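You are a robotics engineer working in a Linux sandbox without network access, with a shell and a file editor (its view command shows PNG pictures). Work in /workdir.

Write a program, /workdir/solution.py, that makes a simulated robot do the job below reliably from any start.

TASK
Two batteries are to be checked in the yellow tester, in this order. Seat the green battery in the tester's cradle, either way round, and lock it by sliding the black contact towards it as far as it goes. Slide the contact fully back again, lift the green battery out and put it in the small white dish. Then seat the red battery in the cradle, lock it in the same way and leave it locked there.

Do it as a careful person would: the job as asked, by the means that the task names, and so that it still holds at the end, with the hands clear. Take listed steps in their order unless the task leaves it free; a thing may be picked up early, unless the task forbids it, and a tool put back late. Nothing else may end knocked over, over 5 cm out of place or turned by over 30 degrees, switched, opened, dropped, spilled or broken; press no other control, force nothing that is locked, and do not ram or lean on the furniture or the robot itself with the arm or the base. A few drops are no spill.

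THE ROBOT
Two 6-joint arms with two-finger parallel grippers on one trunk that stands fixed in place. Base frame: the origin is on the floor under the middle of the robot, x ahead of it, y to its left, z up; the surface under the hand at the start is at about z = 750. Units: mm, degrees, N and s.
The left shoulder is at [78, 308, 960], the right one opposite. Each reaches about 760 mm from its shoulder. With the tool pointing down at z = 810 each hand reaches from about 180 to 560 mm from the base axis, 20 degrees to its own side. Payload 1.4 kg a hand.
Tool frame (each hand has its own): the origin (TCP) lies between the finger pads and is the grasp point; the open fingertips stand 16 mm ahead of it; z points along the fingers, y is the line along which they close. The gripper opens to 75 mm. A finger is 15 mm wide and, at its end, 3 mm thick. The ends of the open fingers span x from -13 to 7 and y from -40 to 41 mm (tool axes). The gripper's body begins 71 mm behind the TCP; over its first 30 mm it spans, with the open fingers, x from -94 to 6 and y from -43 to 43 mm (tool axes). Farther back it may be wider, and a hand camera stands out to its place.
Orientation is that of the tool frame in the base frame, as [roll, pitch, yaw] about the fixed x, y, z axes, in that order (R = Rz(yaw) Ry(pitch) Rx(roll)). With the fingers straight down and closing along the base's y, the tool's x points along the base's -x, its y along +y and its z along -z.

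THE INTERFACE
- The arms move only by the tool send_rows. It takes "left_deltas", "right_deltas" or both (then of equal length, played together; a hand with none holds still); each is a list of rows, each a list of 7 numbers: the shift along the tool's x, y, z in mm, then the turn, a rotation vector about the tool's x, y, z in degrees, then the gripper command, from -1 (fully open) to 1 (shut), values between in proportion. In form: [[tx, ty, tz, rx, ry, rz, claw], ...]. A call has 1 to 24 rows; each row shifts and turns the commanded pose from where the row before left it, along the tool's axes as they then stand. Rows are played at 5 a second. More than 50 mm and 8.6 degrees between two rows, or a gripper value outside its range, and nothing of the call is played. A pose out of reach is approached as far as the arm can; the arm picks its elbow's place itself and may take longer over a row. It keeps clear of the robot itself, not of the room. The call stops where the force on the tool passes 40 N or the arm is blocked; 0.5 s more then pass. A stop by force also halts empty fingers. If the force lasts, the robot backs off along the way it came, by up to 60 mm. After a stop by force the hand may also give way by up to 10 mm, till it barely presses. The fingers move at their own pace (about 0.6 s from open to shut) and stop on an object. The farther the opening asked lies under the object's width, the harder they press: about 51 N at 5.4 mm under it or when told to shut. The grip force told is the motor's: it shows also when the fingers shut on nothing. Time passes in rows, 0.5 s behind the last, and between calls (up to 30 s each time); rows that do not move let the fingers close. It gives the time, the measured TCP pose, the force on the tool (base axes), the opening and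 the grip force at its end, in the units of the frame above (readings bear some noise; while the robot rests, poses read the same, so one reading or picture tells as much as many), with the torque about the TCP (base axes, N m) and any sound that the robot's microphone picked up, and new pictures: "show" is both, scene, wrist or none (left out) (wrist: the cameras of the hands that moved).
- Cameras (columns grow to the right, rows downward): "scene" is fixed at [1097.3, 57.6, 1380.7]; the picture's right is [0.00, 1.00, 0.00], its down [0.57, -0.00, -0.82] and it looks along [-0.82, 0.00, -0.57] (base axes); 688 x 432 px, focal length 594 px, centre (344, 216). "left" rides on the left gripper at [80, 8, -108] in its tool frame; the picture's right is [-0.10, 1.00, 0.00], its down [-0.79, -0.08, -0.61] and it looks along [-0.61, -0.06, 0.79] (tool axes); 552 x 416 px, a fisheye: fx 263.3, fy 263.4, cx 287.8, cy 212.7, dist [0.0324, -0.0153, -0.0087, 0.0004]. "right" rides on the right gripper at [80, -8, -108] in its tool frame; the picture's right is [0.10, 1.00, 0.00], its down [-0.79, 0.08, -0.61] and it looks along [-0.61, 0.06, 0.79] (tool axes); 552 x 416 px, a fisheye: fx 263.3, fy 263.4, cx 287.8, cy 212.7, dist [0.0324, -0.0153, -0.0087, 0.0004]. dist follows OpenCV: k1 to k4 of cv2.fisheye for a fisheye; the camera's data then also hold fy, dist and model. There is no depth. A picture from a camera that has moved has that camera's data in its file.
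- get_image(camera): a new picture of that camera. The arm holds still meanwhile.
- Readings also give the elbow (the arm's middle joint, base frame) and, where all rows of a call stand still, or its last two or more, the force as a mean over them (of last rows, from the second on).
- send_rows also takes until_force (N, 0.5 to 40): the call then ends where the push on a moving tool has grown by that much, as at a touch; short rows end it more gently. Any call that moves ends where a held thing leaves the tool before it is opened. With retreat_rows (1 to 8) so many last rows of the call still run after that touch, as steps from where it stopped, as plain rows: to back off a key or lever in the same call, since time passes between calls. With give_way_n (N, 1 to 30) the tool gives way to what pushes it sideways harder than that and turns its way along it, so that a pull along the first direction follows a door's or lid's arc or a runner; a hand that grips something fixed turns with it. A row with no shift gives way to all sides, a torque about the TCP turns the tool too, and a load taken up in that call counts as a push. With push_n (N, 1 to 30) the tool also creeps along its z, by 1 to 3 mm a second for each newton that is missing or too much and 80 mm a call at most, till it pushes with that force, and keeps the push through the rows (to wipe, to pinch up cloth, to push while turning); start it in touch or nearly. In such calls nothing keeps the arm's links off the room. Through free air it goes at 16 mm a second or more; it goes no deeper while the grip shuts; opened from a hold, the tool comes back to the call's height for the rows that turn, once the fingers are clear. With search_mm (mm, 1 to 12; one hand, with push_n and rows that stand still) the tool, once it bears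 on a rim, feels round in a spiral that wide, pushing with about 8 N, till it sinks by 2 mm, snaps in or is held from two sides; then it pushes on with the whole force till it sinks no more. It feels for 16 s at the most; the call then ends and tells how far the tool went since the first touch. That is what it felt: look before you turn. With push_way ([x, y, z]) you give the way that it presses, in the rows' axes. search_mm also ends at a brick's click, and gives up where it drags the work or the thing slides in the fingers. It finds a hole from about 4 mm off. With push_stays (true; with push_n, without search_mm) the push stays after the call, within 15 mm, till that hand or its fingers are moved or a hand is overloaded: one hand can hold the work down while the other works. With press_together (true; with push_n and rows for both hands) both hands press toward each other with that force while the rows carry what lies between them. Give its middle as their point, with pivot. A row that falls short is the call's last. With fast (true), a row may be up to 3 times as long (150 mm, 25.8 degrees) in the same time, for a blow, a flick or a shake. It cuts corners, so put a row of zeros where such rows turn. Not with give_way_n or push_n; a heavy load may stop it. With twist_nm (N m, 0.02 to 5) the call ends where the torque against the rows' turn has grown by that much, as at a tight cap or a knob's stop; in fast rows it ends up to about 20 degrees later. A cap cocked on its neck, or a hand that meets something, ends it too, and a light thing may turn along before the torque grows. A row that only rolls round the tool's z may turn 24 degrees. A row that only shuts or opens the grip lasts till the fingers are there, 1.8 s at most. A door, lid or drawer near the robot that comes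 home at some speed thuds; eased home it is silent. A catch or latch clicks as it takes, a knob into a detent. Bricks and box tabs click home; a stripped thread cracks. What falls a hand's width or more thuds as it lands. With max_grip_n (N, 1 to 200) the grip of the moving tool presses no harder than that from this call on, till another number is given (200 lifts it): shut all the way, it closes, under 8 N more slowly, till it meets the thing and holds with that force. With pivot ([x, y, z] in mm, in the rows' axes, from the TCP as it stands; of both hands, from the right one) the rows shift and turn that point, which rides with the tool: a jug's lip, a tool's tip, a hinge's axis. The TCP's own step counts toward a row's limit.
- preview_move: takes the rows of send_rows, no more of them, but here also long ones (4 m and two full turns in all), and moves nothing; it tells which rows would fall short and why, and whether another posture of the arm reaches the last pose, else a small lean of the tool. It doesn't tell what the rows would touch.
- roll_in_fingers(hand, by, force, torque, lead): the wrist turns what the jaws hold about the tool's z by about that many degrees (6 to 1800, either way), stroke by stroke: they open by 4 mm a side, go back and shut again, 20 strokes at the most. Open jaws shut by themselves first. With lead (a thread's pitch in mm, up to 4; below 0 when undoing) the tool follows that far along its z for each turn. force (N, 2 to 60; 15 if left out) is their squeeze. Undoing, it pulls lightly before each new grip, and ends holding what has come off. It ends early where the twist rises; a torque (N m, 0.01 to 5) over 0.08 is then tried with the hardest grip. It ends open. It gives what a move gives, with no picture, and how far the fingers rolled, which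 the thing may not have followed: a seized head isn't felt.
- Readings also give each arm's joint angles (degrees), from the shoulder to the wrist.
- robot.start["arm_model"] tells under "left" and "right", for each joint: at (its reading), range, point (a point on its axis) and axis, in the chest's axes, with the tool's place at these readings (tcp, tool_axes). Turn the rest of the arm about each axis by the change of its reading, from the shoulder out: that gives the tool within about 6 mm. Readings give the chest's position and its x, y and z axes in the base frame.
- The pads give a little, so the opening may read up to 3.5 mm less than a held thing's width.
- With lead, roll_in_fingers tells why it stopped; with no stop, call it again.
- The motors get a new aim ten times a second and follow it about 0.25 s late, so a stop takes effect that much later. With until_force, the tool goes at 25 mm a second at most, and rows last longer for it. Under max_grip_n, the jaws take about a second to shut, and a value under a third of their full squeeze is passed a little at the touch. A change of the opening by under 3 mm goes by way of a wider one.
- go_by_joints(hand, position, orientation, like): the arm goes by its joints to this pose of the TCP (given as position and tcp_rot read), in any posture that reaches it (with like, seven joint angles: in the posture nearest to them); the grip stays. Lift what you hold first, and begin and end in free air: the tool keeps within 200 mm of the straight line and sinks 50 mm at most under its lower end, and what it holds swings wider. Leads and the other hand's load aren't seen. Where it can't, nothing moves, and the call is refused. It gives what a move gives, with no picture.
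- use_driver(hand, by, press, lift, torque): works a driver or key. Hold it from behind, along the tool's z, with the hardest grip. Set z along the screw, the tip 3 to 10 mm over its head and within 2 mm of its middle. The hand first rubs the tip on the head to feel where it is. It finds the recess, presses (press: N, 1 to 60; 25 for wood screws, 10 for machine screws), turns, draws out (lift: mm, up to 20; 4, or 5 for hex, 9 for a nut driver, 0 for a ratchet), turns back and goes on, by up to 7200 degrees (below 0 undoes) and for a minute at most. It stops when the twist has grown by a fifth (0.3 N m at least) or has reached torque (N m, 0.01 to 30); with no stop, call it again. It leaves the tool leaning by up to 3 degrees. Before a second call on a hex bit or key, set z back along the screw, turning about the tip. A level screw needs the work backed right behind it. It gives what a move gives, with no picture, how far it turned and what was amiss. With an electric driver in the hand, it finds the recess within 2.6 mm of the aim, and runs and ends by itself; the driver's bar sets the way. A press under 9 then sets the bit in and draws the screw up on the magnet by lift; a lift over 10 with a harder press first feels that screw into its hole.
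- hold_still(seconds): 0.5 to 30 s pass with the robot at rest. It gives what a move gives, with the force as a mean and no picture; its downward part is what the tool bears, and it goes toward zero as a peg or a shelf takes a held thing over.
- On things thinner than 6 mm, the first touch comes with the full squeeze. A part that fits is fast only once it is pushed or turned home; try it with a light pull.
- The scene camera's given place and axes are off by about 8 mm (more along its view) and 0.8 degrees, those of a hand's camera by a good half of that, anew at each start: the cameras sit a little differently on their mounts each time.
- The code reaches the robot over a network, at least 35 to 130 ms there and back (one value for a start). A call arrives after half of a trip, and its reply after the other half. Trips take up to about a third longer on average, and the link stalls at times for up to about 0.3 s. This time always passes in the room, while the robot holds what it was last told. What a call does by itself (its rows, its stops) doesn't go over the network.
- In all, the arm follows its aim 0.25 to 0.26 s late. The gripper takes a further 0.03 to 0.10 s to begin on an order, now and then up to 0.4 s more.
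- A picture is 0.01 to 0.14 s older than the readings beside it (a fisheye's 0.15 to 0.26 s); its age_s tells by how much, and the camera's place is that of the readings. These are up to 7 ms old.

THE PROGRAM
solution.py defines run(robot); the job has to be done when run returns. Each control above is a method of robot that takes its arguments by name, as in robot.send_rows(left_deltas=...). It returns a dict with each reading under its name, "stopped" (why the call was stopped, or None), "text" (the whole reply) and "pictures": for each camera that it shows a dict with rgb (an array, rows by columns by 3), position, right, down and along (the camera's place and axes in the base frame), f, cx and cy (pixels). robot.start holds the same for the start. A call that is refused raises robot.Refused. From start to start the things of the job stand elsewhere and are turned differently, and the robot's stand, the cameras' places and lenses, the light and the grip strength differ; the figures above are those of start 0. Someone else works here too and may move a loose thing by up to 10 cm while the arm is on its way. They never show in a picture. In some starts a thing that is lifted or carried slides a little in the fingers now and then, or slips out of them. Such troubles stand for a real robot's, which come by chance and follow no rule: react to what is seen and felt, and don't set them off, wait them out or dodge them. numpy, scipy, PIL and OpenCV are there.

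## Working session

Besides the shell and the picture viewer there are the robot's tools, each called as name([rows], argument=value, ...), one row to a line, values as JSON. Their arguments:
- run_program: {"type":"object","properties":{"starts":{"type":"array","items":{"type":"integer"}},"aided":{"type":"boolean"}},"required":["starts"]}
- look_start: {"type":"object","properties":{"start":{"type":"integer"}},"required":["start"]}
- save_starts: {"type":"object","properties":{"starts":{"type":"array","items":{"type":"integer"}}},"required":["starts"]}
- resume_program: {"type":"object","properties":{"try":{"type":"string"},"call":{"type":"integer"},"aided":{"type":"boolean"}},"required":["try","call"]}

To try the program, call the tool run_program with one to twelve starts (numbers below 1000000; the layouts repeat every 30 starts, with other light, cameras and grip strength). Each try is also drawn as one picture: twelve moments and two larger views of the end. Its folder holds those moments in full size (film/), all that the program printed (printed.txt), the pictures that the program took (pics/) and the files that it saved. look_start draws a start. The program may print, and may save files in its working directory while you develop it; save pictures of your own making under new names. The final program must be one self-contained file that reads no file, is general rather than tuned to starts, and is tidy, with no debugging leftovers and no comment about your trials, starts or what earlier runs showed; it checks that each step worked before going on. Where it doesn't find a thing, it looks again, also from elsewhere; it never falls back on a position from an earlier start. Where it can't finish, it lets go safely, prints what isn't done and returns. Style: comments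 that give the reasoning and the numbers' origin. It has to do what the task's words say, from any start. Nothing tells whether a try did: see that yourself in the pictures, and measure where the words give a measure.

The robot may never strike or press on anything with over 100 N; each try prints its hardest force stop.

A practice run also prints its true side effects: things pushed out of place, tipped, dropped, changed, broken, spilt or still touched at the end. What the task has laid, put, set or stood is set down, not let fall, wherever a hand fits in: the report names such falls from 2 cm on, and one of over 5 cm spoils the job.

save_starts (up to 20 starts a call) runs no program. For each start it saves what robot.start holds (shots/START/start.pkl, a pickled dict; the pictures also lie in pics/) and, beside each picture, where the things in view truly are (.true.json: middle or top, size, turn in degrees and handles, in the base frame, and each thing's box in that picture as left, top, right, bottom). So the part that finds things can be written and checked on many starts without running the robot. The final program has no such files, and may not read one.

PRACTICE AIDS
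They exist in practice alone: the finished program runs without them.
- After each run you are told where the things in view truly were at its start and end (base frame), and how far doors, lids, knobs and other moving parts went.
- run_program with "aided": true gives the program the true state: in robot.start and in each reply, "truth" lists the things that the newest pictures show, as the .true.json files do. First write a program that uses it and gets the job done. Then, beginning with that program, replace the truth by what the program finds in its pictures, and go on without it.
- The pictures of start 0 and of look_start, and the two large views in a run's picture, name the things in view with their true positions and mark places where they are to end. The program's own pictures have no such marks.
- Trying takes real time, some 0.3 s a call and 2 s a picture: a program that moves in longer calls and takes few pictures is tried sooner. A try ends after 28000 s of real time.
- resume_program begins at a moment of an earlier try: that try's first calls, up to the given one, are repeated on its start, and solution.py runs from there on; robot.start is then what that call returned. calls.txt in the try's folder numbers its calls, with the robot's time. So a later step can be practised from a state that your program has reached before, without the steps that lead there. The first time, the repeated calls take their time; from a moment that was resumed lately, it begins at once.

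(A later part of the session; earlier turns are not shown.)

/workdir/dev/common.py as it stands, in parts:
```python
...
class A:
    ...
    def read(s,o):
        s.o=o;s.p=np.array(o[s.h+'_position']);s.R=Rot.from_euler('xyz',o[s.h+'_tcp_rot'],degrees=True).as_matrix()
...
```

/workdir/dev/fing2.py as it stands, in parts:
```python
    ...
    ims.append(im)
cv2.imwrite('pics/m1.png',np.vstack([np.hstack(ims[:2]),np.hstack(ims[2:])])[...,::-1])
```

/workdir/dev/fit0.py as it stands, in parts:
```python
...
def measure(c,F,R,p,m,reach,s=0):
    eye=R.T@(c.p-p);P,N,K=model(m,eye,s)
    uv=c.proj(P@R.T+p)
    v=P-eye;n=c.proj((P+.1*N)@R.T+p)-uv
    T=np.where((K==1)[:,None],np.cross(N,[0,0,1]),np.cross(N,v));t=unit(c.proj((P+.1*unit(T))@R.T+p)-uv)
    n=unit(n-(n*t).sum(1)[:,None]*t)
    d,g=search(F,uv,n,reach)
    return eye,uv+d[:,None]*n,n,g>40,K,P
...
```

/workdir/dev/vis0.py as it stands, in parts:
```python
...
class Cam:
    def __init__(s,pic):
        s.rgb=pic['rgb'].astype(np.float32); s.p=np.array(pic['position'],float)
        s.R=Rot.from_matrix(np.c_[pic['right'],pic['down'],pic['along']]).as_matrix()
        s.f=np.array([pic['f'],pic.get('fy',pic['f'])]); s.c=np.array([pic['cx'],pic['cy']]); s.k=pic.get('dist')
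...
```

```bash
mkdir -p /workdir/src; cd /workdir; cat > src/a_head.py <<'E'
"""Check two batteries in the yellow tester.

The scene camera finds the things roughly. The arms' readings are off by millimetres and
degrees, so everything fine is done with the hand cameras: each is calibrated against its own
fingers, and the tester, whose shape is known, tells where the hand truly is. Heights are
settled by a light touch. Every step is checked in a picture before the next one begins.

Units are mm and degrees (joint angles: radians). A pose is a pair (position, rotation matrix).
"""
from collections import namedtuple

import cv2
import numpy as np
from scipy.ndimage import gaussian_filter, map_coordinates
from scipy.optimize import least_squares
from scipy.spatial.transform import Rotation

X, Y, Z = np.eye(3)
BENCH_Z = 750.0

# Tester, in its own frame: the origin is the middle of the cradle's floor, y runs from the
# sliding contact to the fixed one, z is up. Sizes are measured from close pictures.
SLAB = np.array([[-21, -60.5, -14.5], [49, 54.5, 0]])
SLAB_BEVEL = 3.3
DISPLAY = np.array([[24.6, -1.9, 0], [41.3, -1.9, 0], [41.3, 43.9, 0], [24.6, 43.9, 0]])
SLIDER = np.array([[-7.2, -43.6, 0], [7.2, -43.6, 0], [7.2, -33.9, 21.6]])[::2]
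DECK_Z = BENCH_Z + 14
RAIL_HEIGHT = 3.5
CRADLE_LENGTH = 64.0

# AA cell: x runs from its middle towards the silver cap; the coloured sleeve covers the rest.
CELL_RADIUS = 7.25
CELL_LENGTH = 50.5
SLEEVE = (-24.8, 15.0)

DISH_SIDE = 75.0
DISH_HEIGHT = 14.0
DISH_CORNER = 9.0

# The fingertips stand this far ahead of the TCP and are 13 mm wide.
TIP_AHEAD = 16.0
TIP_HALF_WIDTH = 6.5
FULL_OPENING = 75.0
# A finger's outline as its camera sees it (tool axes, y counted from the pad), fitted to
# pictures at several openings: down the back, across the tip and up the pad's far edge.
FINGER = np.array([[7.1, 20.2, -42], [6.7, 7.4, -10.5], [6.6, 2.65, 16.8],
                   [5.4, 0.35, 17.8], [-6.4, -0.1, 15.7], [-34.7, 1.1, -17]])


class Trouble(Exception):
    """A step could not be done."""


def unit(v):
    return v / np.linalg.norm(v, axis=-1, keepdims=True)


def turn(rotvec):
    """Rotation matrix of a rotation vector in degrees."""
    return Rotation.from_rotvec(rotvec, degrees=True).as_matrix()


def rotvec_of(rot):
    return Rotation.from_matrix(rot).as_rotvec(degrees=True)


def heading(v):
    return np.degrees(np.arctan2(v[1], v[0]))


def wrap(angle, period=360.0):
    return (angle + period / 2) % period - period / 2


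def tool_rotation(yaw, pitch=0.0, roll=0.0):
    """Fingers down, with the camera's side towards yaw.

    Pitch leans the hand to the camera's side, about the line along which the fingers close;
    roll leans it about the axis of a battery that lies between the fingers.
    """
    return turn(yaw * Z) @ turn(roll * X) @ turn(pitch * Y) @ np.diag([1.0, -1.0, -1.0])


E
sed -i 's/^SLIDER = .*/SLIDER = np.array([[-7.2, -43.6, 0], [7.2, -33.9, 21.6]])/' src/a_head.py
cat > src/b_vision.py <<'E'
# ---------------------------------------------------------------- pictures

class View:
    """A picture with its camera's pose, and what the robot's own hand hides in it."""

    def __init__(self, picture, pose=None):
        self.rgb = gaussian_filter(picture["rgb"].astype(np.float32), (0.6, 0.6, 0))
        if pose is None:
            axes = np.column_stack([picture["right"], picture["down"], picture["along"]])
            pose = np.array(picture["position"], float), Rotation.from_matrix(axes).as_matrix()
        self.eye, self.rot = pose
        self.focal = np.array([picture["f"], picture.get("fy", picture["f"])])
        self.centre = np.array([picture["cx"], picture["cy"]])
        self.fisheye = picture.get("dist")
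        self.clear = np.ones(self.rgb.shape[:2], np.uint8)

    def project(self, points):
        local = (np.asarray(points, float) - self.eye) @ self.rot
        if self.fisheye is None:
            flat = local[..., :2] / np.maximum(local[..., 2:], 1.0)
        else:
            radius = np.maximum(np.linalg.norm(local[..., :2], axis=-1, keepdims=True), 1e-9)
            angle = np.minimum(np.arctan2(radius, local[..., 2:]), 1.5)
            bent = angle * np.polyval([*self.fisheye[::-1], 1], angle ** 2)
            flat = local[..., :2] * bent / radius
        return flat * self.focal + self.centre

    def hide(self, points):
        """Mark the convex hull of these points, and 2 px around it, as hidden."""
        hull = cv2.convexHull(np.round(self.project(points)).astype(np.int32))
        cv2.fillConvexPoly(self.clear, hull, 0)
        cv2.polylines(self.clear, [hull], True, 0, 5)

    def shows(self, pixels):
        return sample(self.clear, pixels, order=0) > 0

    def colours(self, points):
        """The colours seen at those of the points that are not hidden."""
        pixels = self.project(points)
        pixels = pixels[self.shows(pixels)]
        return np.column_stack([sample(self.rgb[..., k], pixels) for k in range(3)])


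def sample(image, pixels, order=1):
    return map_coordinates(image, [pixels[..., 1], pixels[..., 0]], order=order)


def yellowness(rgb):
    return np.minimum(rgb[..., 0], rgb[..., 1]) - rgb[..., 2]


def whiteness(rgb):
    return rgb.min(axis=-1)


def darkness(rgb):
    return 255 - rgb.max(axis=-1)


def tint(rgb, colour):
    """About 100 on a sleeve of this colour, 0 on bench, tester, dish and fingers.

    Ratios are used because the hand shades the battery and the light differs.
    """
    r, g, b = np.moveaxis(rgb, -1, 0)
    if colour == "green":
        lead = (g - np.maximum(r, b)) / (g + 20) - 0.03
    else:
        lead = (r - np.maximum(1.5 * g, 1.1 * b)) / (r + 20) - 0.03
    return 100 * np.clip(lead / 0.3, 0, 1)


# ---------------------------------------------------------------- fitting outlines

# Points on a thing's outline (its own frame) with their tangents, the direction in which the
# picture's value falls, and how each point moves with the thing's one free measure.
Outline = namedtuple("Outline", "points tangents outward free")
Fit = namedtuple("Fit", "position rot measure support seen")


def join(parts):
    return Outline(*(np.vstack(column) for column in zip(*parts)))


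def line(start, end, count, outward, trim=0.0, free=0.0):
    tangent = unit(np.subtract(end, start))
    points = np.linspace(start + trim * tangent, end - trim * tangent, count)
    return Outline(points, *(np.broadcast_to(v, points.shape) for v in (tangent, outward, free)))


def box_outline(box, bevel, eye, counts, trim, sign=1.0, free=0.0):
    """Silhouette of a bevelled box: the edges between a face that is seen and one that is not."""
    low, high = box[0] + bevel, box[1] - bevel
    parts = []
    for axis, count in enumerate(counts):
        i, j = (axis + 1) % 3, (axis + 2) % 3
        for side_i, side_j in ((-1, -1), (-1, 1), (1, -1), (1, 1)):
            side = side_i * np.eye(3)[i] + side_j * np.eye(3)[j]
            start, end = np.where(side > 0, high, low), np.where(side < 0, low, high)
            facing = side * (eye - start) > 0
            if facing[i] != facing[j]:
                normal = unit(np.cross(end - start, start - eye))
                normal *= np.sign(normal @ side)
                parts.append(line(start + bevel * normal, end + bevel * normal, count,
                                  sign * normal, trim, free))
    return join(parts)


def slab_outline(eye, _):
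    return box_outline(SLAB, SLAB_BEVEL, eye, (18, 28), 3)


def deck_outline(eye, _):
    """Slab and display: the part of the tester that does not move."""
    parts = [slab_outline(eye, _)]
    for start, end, count in zip(DISPLAY, np.roll(DISPLAY, -1, axis=0), (6, 12, 6, 12)):
        parts.append(line(start, end, count, unit(np.cross(Z, end - start)), 2))
    return join(parts)


def slider_outline(eye, travel):
    return box_outline(SLIDER + travel * Y, 0.6, eye, (8, 4, 5), 1.5, free=Y)


def finger_outline(opening):
    parts = []
    for side in (-1, 1):
        corners = (FINGER + opening / 2 * Y) * [1, side, 1]
        outwards = (side * Y, side * Y, X, -side * Y, -side * Y)
        for start, end, count, outward in zip(corners, corners[1:], (6, 10, 2, 4, 10), outwards):
            trim = np.linalg.norm(end - start) * (0.4 if count == 2 else 0.15)
            parts.append(line(start, end, count, outward, trim))
    return join(parts)


def sleeve_outline(eye, thinning):
    """The sleeve's two flanks and the visible halves of its rims.

    The glossy flanks mirror their surroundings, so they look thinner than they are by a free
    amount.
    """
    up = unit(eye * [0, 1, 1])
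    across = np.cross(X, up)
    parts = []
    for side in (-across, across):
        flank = (CELL_RADIUS - thinning) * side
        parts.append(line(SLEEVE[0] * X + flank, SLEEVE[1] * X + flank, 14, side, 2, -side))
    angle = np.radians(np.linspace(-50, 50, 9))[:, None]
    radial = np.cos(angle) * up + np.sin(angle) * across
    for end in SLEEVE:
        parts.append(Outline(end * X + CELL_RADIUS * radial, np.cross(X, radial),
                             np.tile(np.sign(end) * X, (9, 1)), np.zeros((9, 3))))
    return join(parts)


def dish_outline(eye, _):
    """The straight parts of the rim; the origin is the middle of the rim."""
    half = DISH_SIDE / 2
    return join([line(half * (out - np.cross(Z, out)), half * (out + np.cross(Z, out)), 14, out,
                      DISH_CORNER + 2) for out in (X, Y, -X, -Y)])


def find_edges(view, image, outline, position, rot, reach, contrast):
    """Look across the projected outline for the steepest fall within reach pixels.

    Gives the edges' pixels, the directions of search, which edges were found and which of the
    outline's points are in sight at all.
    """
    def pixels(shift):
        return view.project((outline.points + shift) @ rot.T + position)

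    at = pixels(0)
    along = unit(pixels(0.1 * outline.tangents) - at)
    across = along[:, ::-1] * [1, -1]
    across *= np.sign(np.sum(across * (pixels(0.1 * outline.outward) - at), axis=1))[:, None]
    steps = np.arange(-reach - 2, reach + 2.01, 0.5)
    track = at[:, None] + steps[:, None] * across[:, None]
    profile = np.mean([sample(image, track + k * along[:, None]) for k in (-1, 0, 1)], axis=0)
    clear = view.shows(track)
    fall = (profile[:, :-6] - profile[:, 6:]) * (clear[:, :-6] & clear[:, 6:])
    steps = steps[3:-3]
    # Of two like edges the nearer one is preferred.
    best = np.argmax((fall * (1 - 0.4 * np.abs(steps) / reach))[:, 1:-1], axis=1) + 1
    before, peak, after = (fall[np.arange(len(fall)), best + k] for k in (-1, 0, 1))
    vertex = 0.5 * (before - after) / np.minimum(before - 2 * peak + after, -1e-6)
    offset = steps[best] + 0.5 * np.clip(vertex, -2, 2)
    seen = view.shows(at)
    return at + offset[:, None] * across, across, seen & (peak > contrast), seen


def fit_outline(view, image, shape, pose, sigma, reaches, contrast, measure=0.0):
    """Move a shape from a guessed pose onto the picture's edges, searching ever less widely.

    sigma is the guess's uncertainty: shifts along and turns about the shape's own axes, then
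    its free measure. The result's support is the share of the outline in sight that lies
    within a pixel of an edge.
    """
    sigma = np.maximum(sigma, 1e-3)

    def placed(state):
        change = state * sigma
        return pose[0] + pose[1] @ change[:3], pose[1] @ turn(change[3:6]), measure + change[6]

    state = np.zeros(7)
    for reach in reaches:
        position, rot, size = placed(state)
        outline = shape((view.eye - position) @ rot, size)
        edges, across, found, seen = find_edges(view, image, outline, position, rot, reach, contrast)
        noise = max(0.4, reach / 6)

        def misses(trial):
            new_position, new_rot, new_size = placed(trial)
            points = (outline.points + (new_size - size) * outline.free) @ new_rot.T + new_position
            return np.sum((view.project(points) - edges) * across, axis=1)[found]

        def cost(trial):
            # Cauchy's loss on the edges, so that wrong ones hardly pull; the guess is Gaussian.
            miss = misses(trial) / noise
            return np.concatenate([np.sign(miss) * np.sqrt(np.log1p(miss ** 2)), trial])

        state = least_squares(cost, state, x_scale=1 / np.maximum(sigma, 1), max_nfev=20).x
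    support = np.sum(np.abs(misses(state)) < 1.0) / max(seen.sum(), 1)
    return Fit(*placed(state), support, seen.mean())


# ---------------------------------------------------------------- finding things on the bench

class TopView:
    """A picture redrawn as a plan of the bench at one height, as far as the arms can reach."""

    CORNER = np.array([170.0, -600.0])
    EXTENT = (560, 1200)

    def __init__(self, view, height, scale):
        self.view, self.height, self.scale = view, height, scale
        rows, columns = np.indices([int(size / scale) for size in self.EXTENT])
        pixels = view.project(self.place(np.stack([columns, rows], axis=-1))).astype(np.float32)
        self.rgb = cv2.remap(view.rgb, pixels, None, cv2.INTER_LINEAR)
        self.clear = cv2.remap(view.clear, pixels, None, cv2.INTER_NEAREST) > 0

    def place(self, cells):
        flat = self.CORNER + np.asarray(cells)[..., ::-1] * self.scale
        return np.concatenate([flat, np.full(flat.shape[:-1] + (1,), self.height)], axis=-1)

    def disc(self, diameter):
        size = int(diameter / self.scale) | 1
        return cv2.getStructuringElement(cv2.MORPH_ELLIPSE, (size, size))

    def patches(self, mask, gap):
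        """Each patch, with gaps closed, as its mask, middle, heading, length and width."""
        mask = cv2.morphologyEx((mask & self.clear).astype(np.uint8), cv2.MORPH_CLOSE, self.disc(gap))
        for contour in cv2.findContours(mask, cv2.RETR_EXTERNAL, cv2.CHAIN_APPROX_SIMPLE)[0]:
            if cv2.contourArea(contour) * self.scale ** 2 < 80:
                continue
            corners = self.place(cv2.boxPoints(cv2.minAreaRect(contour)))
            short, long = sorted(np.diff(corners[:3], axis=0), key=np.linalg.norm)
            patch = cv2.drawContours(np.zeros_like(mask), [contour], 0, 1, -1)
            yield patch, corners.mean(axis=0), heading(long), np.linalg.norm(long), np.linalg.norm(short)


def fit_tester(view, pose, rough):
    """The tester's pose from a guess that is good to some millimetres, or a rough one."""
    image = yellowness(view.rgb)
    if rough:
        pose = fit_outline(view, image, slab_outline, pose, [15, 15, 10, 3, 3, 5, 0],
                           (20, 14, 8), 30)[:2]
    fit = fit_outline(view, image, deck_outline, pose, [10, 10, 10, 4, 4, 4, 0], (8, 4, 2, 2), 30)
    return fit if fit.support > 0.6 and fit.seen > 0.3 else None


def find_tester(view):
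    """The yellow slab of the right size; its display tells which way round it stands."""
    top = TopView(view, DECK_Z - 3, 1.5)
    yellow = yellowness(top.rgb) > 0.25 * top.rgb.max(axis=-1) + 10
    fits = []
    for _, middle, yaw, length, width in top.patches(yellow, 6):
        if 80 < length < 160 and 45 < width < 110:
            for rot in (turn((yaw - 90) * Z), turn((yaw + 90) * Z)):
                origin = middle + 3 * Z - rot @ (SLAB.mean(axis=0) * [1, 1, 0])
                fit = fit_tester(view, (origin, rot), rough=True)
                if fit:
                    inside = (DISPLAY + DISPLAY.mean(axis=0)) / 2
                    display = view.colours(inside @ fit.rot.T + fit.position)
                    if len(display) and np.median(yellowness(display) / display.max(axis=1)) < 0.3:
                        fits.append(fit)
    return max(fits, key=lambda fit: fit.support, default=None)


def find_battery(view, colour, height, near=None):
    """A sleeve-sized patch of this colour that lies free, as its middle and heading.

    Knobs and caps of the same colours sit on dark things, and the bins are far larger.
    """
    top = TopView(view, height, 1.5)
    strength = tint(top.rgb, colour)
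    r, g, b = np.moveaxis(top.rgb, -1, 0)
    ground = (b > 1.25 * r + 8) | (whiteness(top.rgb) > 130) | (yellowness(top.rgb) > 0.3 * r + 10)
    found = []
    for patch, middle, yaw, length, width in top.patches(strength > 30, 16):
        ring = cv2.dilate(patch, top.disc(44)) > cv2.dilate(patch, top.disc(14))
        ring &= top.clear
        if 22 < length < 65 and 5 < width < 30 and length > 1.3 * width and ring.any():
            score = ground[ring].mean() - abs(length - 42) / 100
            if score > 0.55:
                distance = 0 if near is None else np.linalg.norm((middle - near)[:2])
                found.append((score - distance / 1000, middle, yaw))
    return max(found, key=lambda item: item[0])[1:] if found else None


def find_dish(view):
    """The square of the dish's size that is whiter than the bench on all four sides."""
    top = TopView(view, BENCH_Z + 10, 2.0)
    white = whiteness(top.rgb)
    clear = top.clear.astype(np.float32)
    offsets = np.stack(np.mgrid[-34:35, -34:35], axis=-1) * top.scale

    def mean_over(region):
        kernel = (region / region.sum()).astype(np.float32)
        share = cv2.filter2D(clear, -1, kernel)
        return np.where(share > 0.3, cv2.filter2D(white * clear, -1, kernel) / (share + 1e-6), np.nan)

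    # A dish is 14 mm deep, so a slanting view smears its outline by some 6 mm either way.
    best = 20, None
    for yaw in np.arange(0, 90, 7.5):
        contrasts = []
        for side in range(4):
            out, along = np.moveaxis(offsets @ turn((yaw + 90 * side) * Z)[:2, :2], -1, 0)
            band = np.abs(along) < 30
            contrasts.append(mean_over(band & (out > 22) & (out < 37))
                             - mean_over(band & (out > 40) & (out < 50)))
        score = np.nan_to_num(0.7 * np.min(contrasts, axis=0) + 0.3 * np.mean(contrasts, axis=0))
        score[np.nan_to_num(np.min(contrasts, axis=0)) < 12] = 0
        row, column = np.unravel_index(score.argmax(), score.shape)
        if score[row, column] > best[0]:
            best = score[row, column], (top.place([column, row]) + 4 * Z, turn(yaw * Z))
    find_dish.score = best[0]
    return best[1]


E
cat > dev/t_scene.py <<'E'
import sys,pickle,json,time
exec(open('src/a_head.py').read()+open('src/b_vision.py').read())
np.set_printoptions(precision=1,suppress=True,linewidth=200)
import glob
for i in sorted(int(p.split('/')[1]) for p in glob.glob('shots/*')):
    if len(sys.argv)>1 and i<int(sys.argv[1]): continue
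    s=pickle.load(open(f'shots/{i}/start.pkl','rb'));T=json.load(open(f'shots/{i}/pics/000_scene.true.json'))['things']
    b=[t for t in T if t['name']=='aa battery' and t['centre'][0]<600];b.sort(key=lambda t:-t['centre'][1])
    cr=[t for t in T if t['name']=='tester cradle'][0];d=[t for t in T if 'dish' in t['name']][0]
    v=View(s['pictures']['scene']);t0=time.time()
    f=find_tester(v);o=[i]
    off=np.zeros(3)
    if f:
        p=v.eye+(f.position-v.eye)*(DECK_Z-v.eye[2])/(f.position[2]-v.eye[2]);off=p-cr['top'];o+=['T',off[:2],round(heading(f.rot[:,0]),1),round(f.support,2)]
    else: o+=['NO TESTER']
    for c,t in zip(('green','red'),b):
        r=find_battery(v,c,757)
        o+=[c,(r[0]-t['centre']-off)[:2],round(wrap(r[1]-t['yaw'],180))] if r else ['NO '+c]
    r=find_dish(v);o+=['dish',(r[0]-d['centre']-off)[:2],round(wrap(heading(r[1][:,0])-d['yaw'],90)),round(find_dish.score)] if r else ['NO DISH']
    print(*o,round(time.time()-t0,1))
E
python3 dev/t_scene.py
```

```text
0 T [-8.2 -6.7] -0.5 0.95 green [2.1 1.8] 0 red [-2.4 -2.6] -1 dish [-11.8  -4.3] 4 85 2.1
1 T [ 2.1 -9.5] -0.5 0.98 green [-4.6 -5.8] -1 red [-1.3  5.5] -2 dish [-4.1 -3.5] 0 109 2.2
2 T [10.2 -6.6] 0.6 1.0 green [-9.5 -4.3] 3 NO red dish [11.8 14.6] 33 41 2.2
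3 T [10.3 21.2] -0.3 1.0 green [2.1 0.9] -1 red [-1.  -3.8] 0 dish [-0.3 -0.2] -2 126 2.3
4 T [14.9  5.6] 0.0 0.8 green [5.5 1.3] -9 red [-6.5 -0.5] -3 dish [ -8.9 -11.6] -1 127 2.4
5 T [-0.3 29.7] -0.4 0.98 green [-1.1 -6.1] 0 red [-1.6  8.1] 2 dish [197.3 214.3] -36 45 2.2
6 T [-3.3 -2.9] 0.1 0.97 green [3.5 3.4] 2 red [-8.7  1.2] 1 dish [-0.7 -8.1] 4 110 2.2
7 T [7.9 0.9] 0.2 0.95 green [ -7.3 -11.7] -1 red [-1.7  2.8] -4 dish [-2.9 -4.9] 6 105 2.9
8 T [  3.4 -11.3] -1.2 1.0 green [-1.4 -2.9] -4 red [-0.7  1.1] -1 dish [-1.4 -1.7] 0 109 1.9
9 T [  6.7 -16.8] 0.4 1.0 green [-9.8 -3. ] 2 red [ 3.  -6.3] -2 dish [  1.3 -11.2] 6 117 2.7
10 T [-5.6  4.3] -0.2 1.0 green [2.  2.4] -3 NO red dish [-0.4  0.7] 2 121 2.8
11 T [-10.   -0.6] 0.5 1.0 green [-3.5  6.2] 2 red [ 5.  -0.7] 0 dish [-1.   0.6] 0 101 1.8
12 T [-4.6  5. ] 0.3 0.98 green [ 1.2 -0.7] 1 red [ 3.7 -4.7] 0 dish [ 2.6 -4. ] 0 136 2.3
13 T [  0.7 -12.4] 0.1 0.97 green [2.8 2.9] -1 red [-7.5  4.9] 1 dish [-0.7 -0.6] -1 130 2.1
14 T [15.7  9.1] -0.2 1.0 green [-8.   1.3] 1 red [-8.7  4. ] 0 dish [-1.7  1.9] 1 143 2.2
15 T [-9.6  2.3] -0.6 0.96 green [1.3 1.7] -2 red [-2.2 -0.6] 0 dish [-5.4 -5.3] -1 98 2.2
16 T [-4.8 -4.6] 0.3 0.99 green [1.7 3.6] 0 red [334.8 203.3] 14 dish [10.8  8.6] 22 39 2.1
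17 T [-13.3  -4.2] -0.2 1.0 green [ 3.5 -1.7] -2 red [1.4 1.4] 3 dish [ 0.3 -4.8] -1 114 2.0
18 T [ 4.9 -0.1] -0.4 0.96 green [-4.5  6.5] 0 red [ -2.9 -10.8] 1 dish [ -2.9 -10.9] -1 73 1.9
19 T [-17.6   5. ] -1.5 0.98 green [ 5.4 -4.3] -2 red [-3.1 -5.4] -2 dish [ -9.4 -12. ] -4 107 2.6
20 T [ 8.3 -6.1] -0.1 0.98 green [-7.4 -3. ] 1 red [0.2 0.8] -1 dish [-4.3 -2.9] 1 119 1.8
21 T [-1.9 -3.7] -0.0 0.96 green [-8.1  5.1] 0 red [-3.5  0.9] -1 dish [-2.1 -1.3] 0 126 2.4
22 T [-6.6  5.1] -0.0 1.0 green [-0.5  2.4] -1 NO red dish [-0.4  1.9] 0 102 2.3
23 T [-0.5 -0.3] -0.0 0.99 green [1.1 9. ] 1 red [ 1.3 -0.7] 1 dish [-0.5 -4.7] 4 111 2.2
24 T [ 0.1 10.3] -0.1 0.97 green [-9.3 -7.8] 0 NO red dish [241.9 -10.3] 41 46 2.4
25 T [ 1.  -6.3] -0.4 1.0 green [6.1 4.1] -2 red [-0.  -1.2] -13 dish [-0.  -4.7] -2 132 1.8
26 T [-18.5   4.8] -0.2 1.0 green [-5.1 -9.7] 0 red [0.5 3.1] 0 dish [143.5 227.2] -14 44 2.0
27 T [-8.4 -1.8] -0.4 0.97 green [2.1 1.6] 0 red [ 0.8 -9.9] -1 dish [-2.6 14.8] 36 54 2.4
28 T [ 0.8 -6.5] 0.0 1.0 green [0.6 5.7] -1 red [-0.   4.5] 0 dish [-0.8 -0.5] 4 153 2.0
29 T [-4.4 -1.3] -0.2 0.97 green [ 6.4 -1.8] 1 red [-6.7  0.7] -1 dish [-0.6 -6.7] 0 62 2.0
30 T [-25.3 -21.1] 0.9 0.98 green [1.5 1.3] 1 red [ 1.3 -1.3] 0 dish [ 1.3 -1.9] 4 128 2.0
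31 T [-19.5  -0.5] -0.2 1.0 green [-2.1 -1.6] -1 red [-3.1  9.2] 0 dish [-0.5 -2.5] 0 144 2.2
32 T [ 1.6 -8. ] 0.2 0.99 green [-7.7 -3.4] 0 red [2.3 6.4] 0 dish [0.4 4. ] 3 144 2.1
33 T [-0.2 -8.6] 0.1 1.0 green [4.9 3.5] 0 red [ -4.  -12.3] -1 dish [ 0.2 -2.4] -2 111 2.2
34 T [6.2 0.2] 0.7 0.98 green [-4.5 -4.8] 0 red [-10.9  -0.2] 2 dish [1.8 1.8] -1 133 2.2
35 T [-11.9  -3.3] -0.0 0.97 green [-2.3  4.7] -1 red [-5.9  5.3] 2 dish [-1.1  1.3] 2 141 2.1
36 T [-12.  -13.9] -0.2 0.97 green [7.8 7.3] -1 red [-13.6  -1.6] 1 dish [ -8.  -13.1] 4 117 2.3
37 T [-0.9 -2.3] -0.4 0.97 green [-1.9 -5.3] -1 red [-2.3  5.1] -1 dish [-0.1  0.3] -2 145 2.4
38 T [-2.7  9.2] 0.4 0.98 green [-11.9   2.2] 2 red [ 3.9 -2.1] -1 dish [ 0.7 -0.2] 0 158 2.1
39 T [ 4.4 11.2] -0.0 0.94 green [0.8 3.1] 0 red [ 2.3 -4.3] -2 dish [-2.4 -7.2] 6 130 1.9
```

```bash
cd /workdir; cat > dev/tv.py <<'E'
import sys,pickle,json,time
exec(open('src/a_head.py').read()+open('src/b_vision.py').read())
ims=[]
for i in map(int,sys.argv[1:]):
    s=pickle.load(open(f'shots/{i}/start.pkl','rb'));v=View(s['pictures']['scene']);t=TopView(v,757,1.)
    im=t.rgb[60:460,200:700].astype(np.uint8).copy();cv2.putText(im,str(i),(5,25),0,.8,(255,0,255),2);ims.append(im)
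    T=json.load(open(f'shots/{i}/pics/000_scene.true.json'))['things']
    b=[t for t in T if t['name']=='aa battery' and t['centre'][0]<600];b.sort(key=lambda t:-t['centre'][1]);x0,y0,x1,y1=b[1]['box']
    c=v.rgb[y0-5:y1+5,x0-5:x1+5].reshape(-1,3);k=np.argsort(c[:,1]-c[:,0]);print(i,c[k[[2,15,40]]].round().tolist(),np.median(c,0))
while len(ims)%4: ims.append(0*ims[0])
cv2.imwrite('pics/m1.png',np.vstack([np.hstack(ims[k:k+4]) for k in range(0,len(ims),4)])[...,::-1])
E
python3 dev/tv.py 2 5 10 16 22 24 26 27
```

```text
2 [[191.0, 124.0, 122.0], [114.0, 67.0, 69.0], [241.0, 206.0, 204.0]] [182.96252 211.56622 225.62625]
5 [[185.0, 53.0, 56.0], [160.0, 53.0, 54.0], [144.0, 63.0, 65.0]] [135.5244  158.70822 184.48346]
10 [[166.0, 61.0, 63.0], [167.0, 79.0, 82.0], [170.0, 107.0, 111.0]] [ 49.979862 120.136856 162.00446 ]
16 [[138.0, 52.0, 52.0], [111.0, 41.0, 44.0], [216.0, 166.0, 171.0]] [105.12213 140.93774 172.97394]
22 [[163.0, 84.0, 83.0], [193.0, 129.0, 128.0], [112.0, 74.0, 75.0]] [ 52.361324 119.280426 137.82019 ]
24 [[106.0, 31.0, 31.0], [142.0, 79.0, 78.0], [87.0, 47.0, 51.0]] [ 87.71502 115.30238 125.96825]
26 [[160.0, 49.0, 43.0], [143.0, 48.0, 42.0], [175.0, 104.0, 104.0]] [110.31648 134.28384 146.87183]
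27 [[195.0, 61.0, 57.0], [167.0, 42.0, 38.0], [168.0, 53.0, 48.0]] [ 44.017365 114.010315 144.13602 ]
```

View /workdir/pics/m1.png

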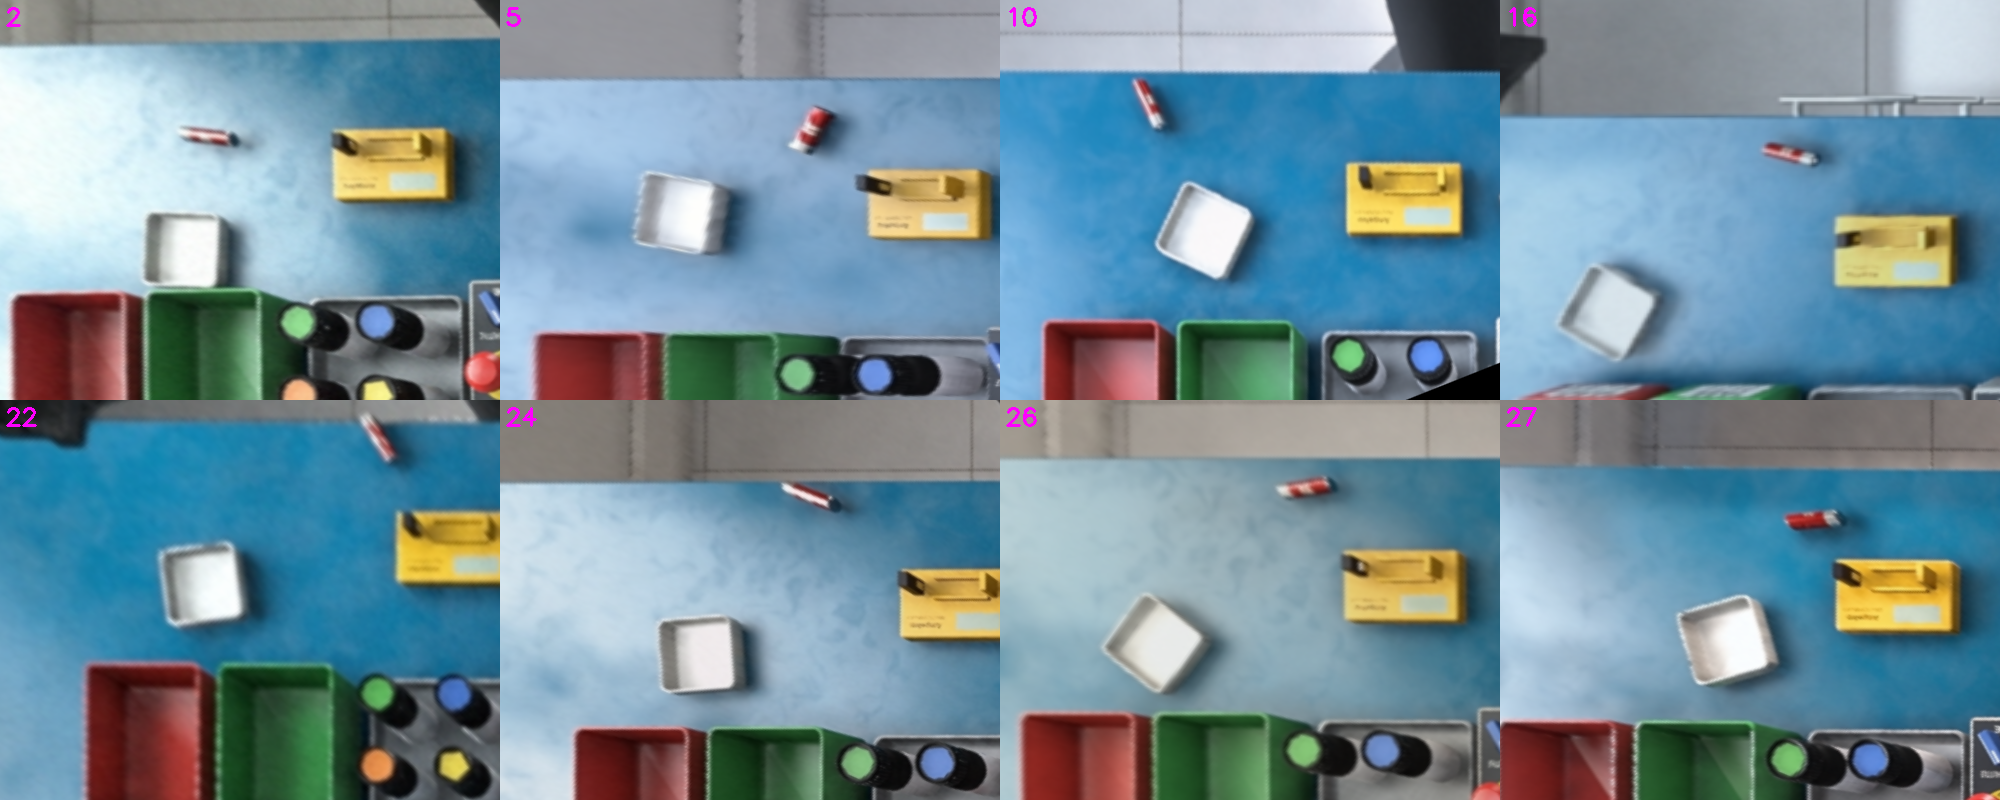

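```bash
cd /workdir; python3 - <<'E'
s=open('src/b_vision.py').read()
s=s.replace('''def whiteness(rgb):
    return rgb.min(axis=-1)
''','''def whiteness(rgb):
    """High on the dish. Glare makes the bench as bright, but leaves it bluish."""
    return 0.5 * rgb.min(axis=-1) - np.ptp(rgb, axis=-1) + np.minimum(rgb[..., 0] - rgb[..., 2], 0) / 2
''')
s=s.replace('''        lead = (r - np.maximum(1.5 * g, 1.1 * b)) / (r + 20) - 0.03
''','''        lead = (r - np.maximum(g, b) - np.maximum(g - b, 0)) / (r + 20) - 0.05
''')
s=s.replace("(whiteness(top.rgb) > 130)","(top.rgb.min(axis=-1) > 100)")
s=s.replace("top.patches(strength > 30, 16)","top.patches(strength > 22, 16)")
s=s.replace("22 < length < 65 and 5 < width < 30","22 < length < 65 and 4 < width < 30")
open('src/b_vision.py','w').write(s)
E
python3 dev/t_scene.py | sed 's/T \[[^g]*//'
```

```text
0 green [2.8 1.9] 0 red [-3.3 -2.6] -1 dish [-15.8  -4.3] 11 106 2.2
1 green [-4.6 -5.8] -1 red [-1.2  5.2] -2 dish [-2.1  0.5] 0 150 2.2
2 green [-9.6 -4.4] 3 red [3.9 3.6] -1 dish [ 7.8 16.6] 26 37 2.3
3 green [2.4 0.8] 1 red [-1.  -3.6] 1 dish [-0.3  1.8] -2 155 2.0
4 green [5.5 2.1] -8 red [-6.  0.] -1 dish [-8.9 -9.6] -1 83 1.9
5 green [-1.3 -6.1] -1 red [-1.9  6.5] 1 dish [-0.7 12.3] 2 89 1.9
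6 green [3.3 3.9] 1 red [-8.2  0.9] 1 dish [-2.7 -2.1] 4 153 2.3
7 green [ -7.  -11.1] -1 red [-1.7  1.8] -5 dish [-4.9  1.1] 6 127 1.9
8 green [-1.4 -2.2] -4 red [-1.1  1.2] 1 dish [-3.4  0.3] 0 131 1.9
9 green [-8.9 -3.6] 2 red [ 2.4 -6. ] -2 dish [ 1.3 -7.2] -2 104 1.9
10 green [2.7 1.1] -4 red [-8.2 -0.2] 1 dish [-0.4  2.7] 2 179 1.9
11 green [-3.7  5.9] -1 red [ 4.9 -0.6] 0 dish [3.  2.6] 0 141 2.0
12 green [ 1.1 -0.1] 0 red [ 3.1 -4.4] 0 dish [ 4.6 -2. ] 0 175 2.1
13 green [3.2 2.5] -1 red [-7.1  4.8] 1 dish [1.3 1.4] -1 152 2.4
14 green [-7.9  1.3] 1 red [-8.4  3.9] -1 dish [0.3 1.9] 1 195 2.1
15 green [1.5 1.1] 1 red [-2.2 -0.8] 2 dish [-3.4 -3.3] -1 146 2.0
16 green [1.6 3.5] 0 red [-2.1 -6.4] 1 dish [-1.2 -1.4] 0 63 2.1
17 green [ 3.3 -1.9] 0 red [0.1 1.8] 0 dish [-1.7 -2.8] -1 177 2.0
18 green [-4.8  6.7] 0 red [ -3.4 -10.1] -2 dish [-0.9 -8.9] -1 120 2.1
19 green [ 5.3 -4.4] -3 red [-3.6 -5.3] -2 dish [-7.4 -8. ] 3 150 2.2
20 green [-7.5 -3. ] 1 red [-0.6  0.8] -1 dish [-4.3  1.1] 1 162 2.1
21 green [-8.2  4.7] 1 red [-3.6  0.7] 0 dish [-0.1  2.7] 7 164 2.2
22 green [-0.2  2.2] -1 red [1.1 4.1] 0 dish [-2.4  5.9] 0 155 2.9
23 green [1.1 9. ] 1 red [ 1.3 -0.7] 1 dish [-0.5 -0.7] 4 146 3.5
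24 green [-8.6 -9.1] 2 red [1.8 2.6] -3 dish [1.9 3.7] 4 48 3.1
25 green [6.6 3.5] 1 red [-0.4 -3.5] 0 dish [ 2.  -2.7] -2 188 3.2
26 green [-4.9 -9.8] 0 red [-0.4  1.8] -1 dish [-2.5 -0.8] 8 47 2.7
27 green [2.1 1.6] 0 red [ 0.7 -9.2] -2 dish [-2.6 -3.2] -1 89 4.2
28 green [0.5 5.8] -1 red [0.1 3.2] -1 dish [-0.8 -2.5] 4 169 3.5
29 green [ 6.3 -2. ] 1 red [-6.6 -0.3] 0 dish [ 1.4 -2.7] -8 73 3.2
30 green [2.2 1.3] 1 red [ 0.7 -1. ] -1 dish [-4.7  0.1] 4 139 5.0
31 green [-2.1 -1.6] -1 red [-3.2  8.9] 1 dish [ 3.5 -0.5] 0 157 4.1
32 green [-7.2 -3.3] 2 red [1.7 6.4] -1 dish [-1.6  2. ] 3 159 2.7
33 green [5.1 3.9] 0 red [ -3.9 -11.6] 0 dish [ 0.2 -0.4] -2 138 2.8
34 green [-4.3 -4.5] 0 red [-11.5   0.6] 6 dish [-4.2  1.8] -1 210 2.8
35 green [-2.7  4.5] 2 red [-6.   4.9] 2 dish [0.9 5.3] 2 179 2.5
36 green [7.  7.3] 0 red [-13.6  -1.6] 1 dish [-4.  -9.1] -4 126 3.1
37 green [-1.8 -5. ] 0 red [-2.   4.7] 0 dish [-0.1  0.3] -2 198 2.6
38 green [-11.9   2.5] 0 red [ 3.6 -2.3] 3 dish [ 2.7 -0.2] 0 186 2.3
39 green [0.9 3.7] 2 red [ 2.  -4.1] -2 dish [-4.4 -5.2] 6 137 2.3
```

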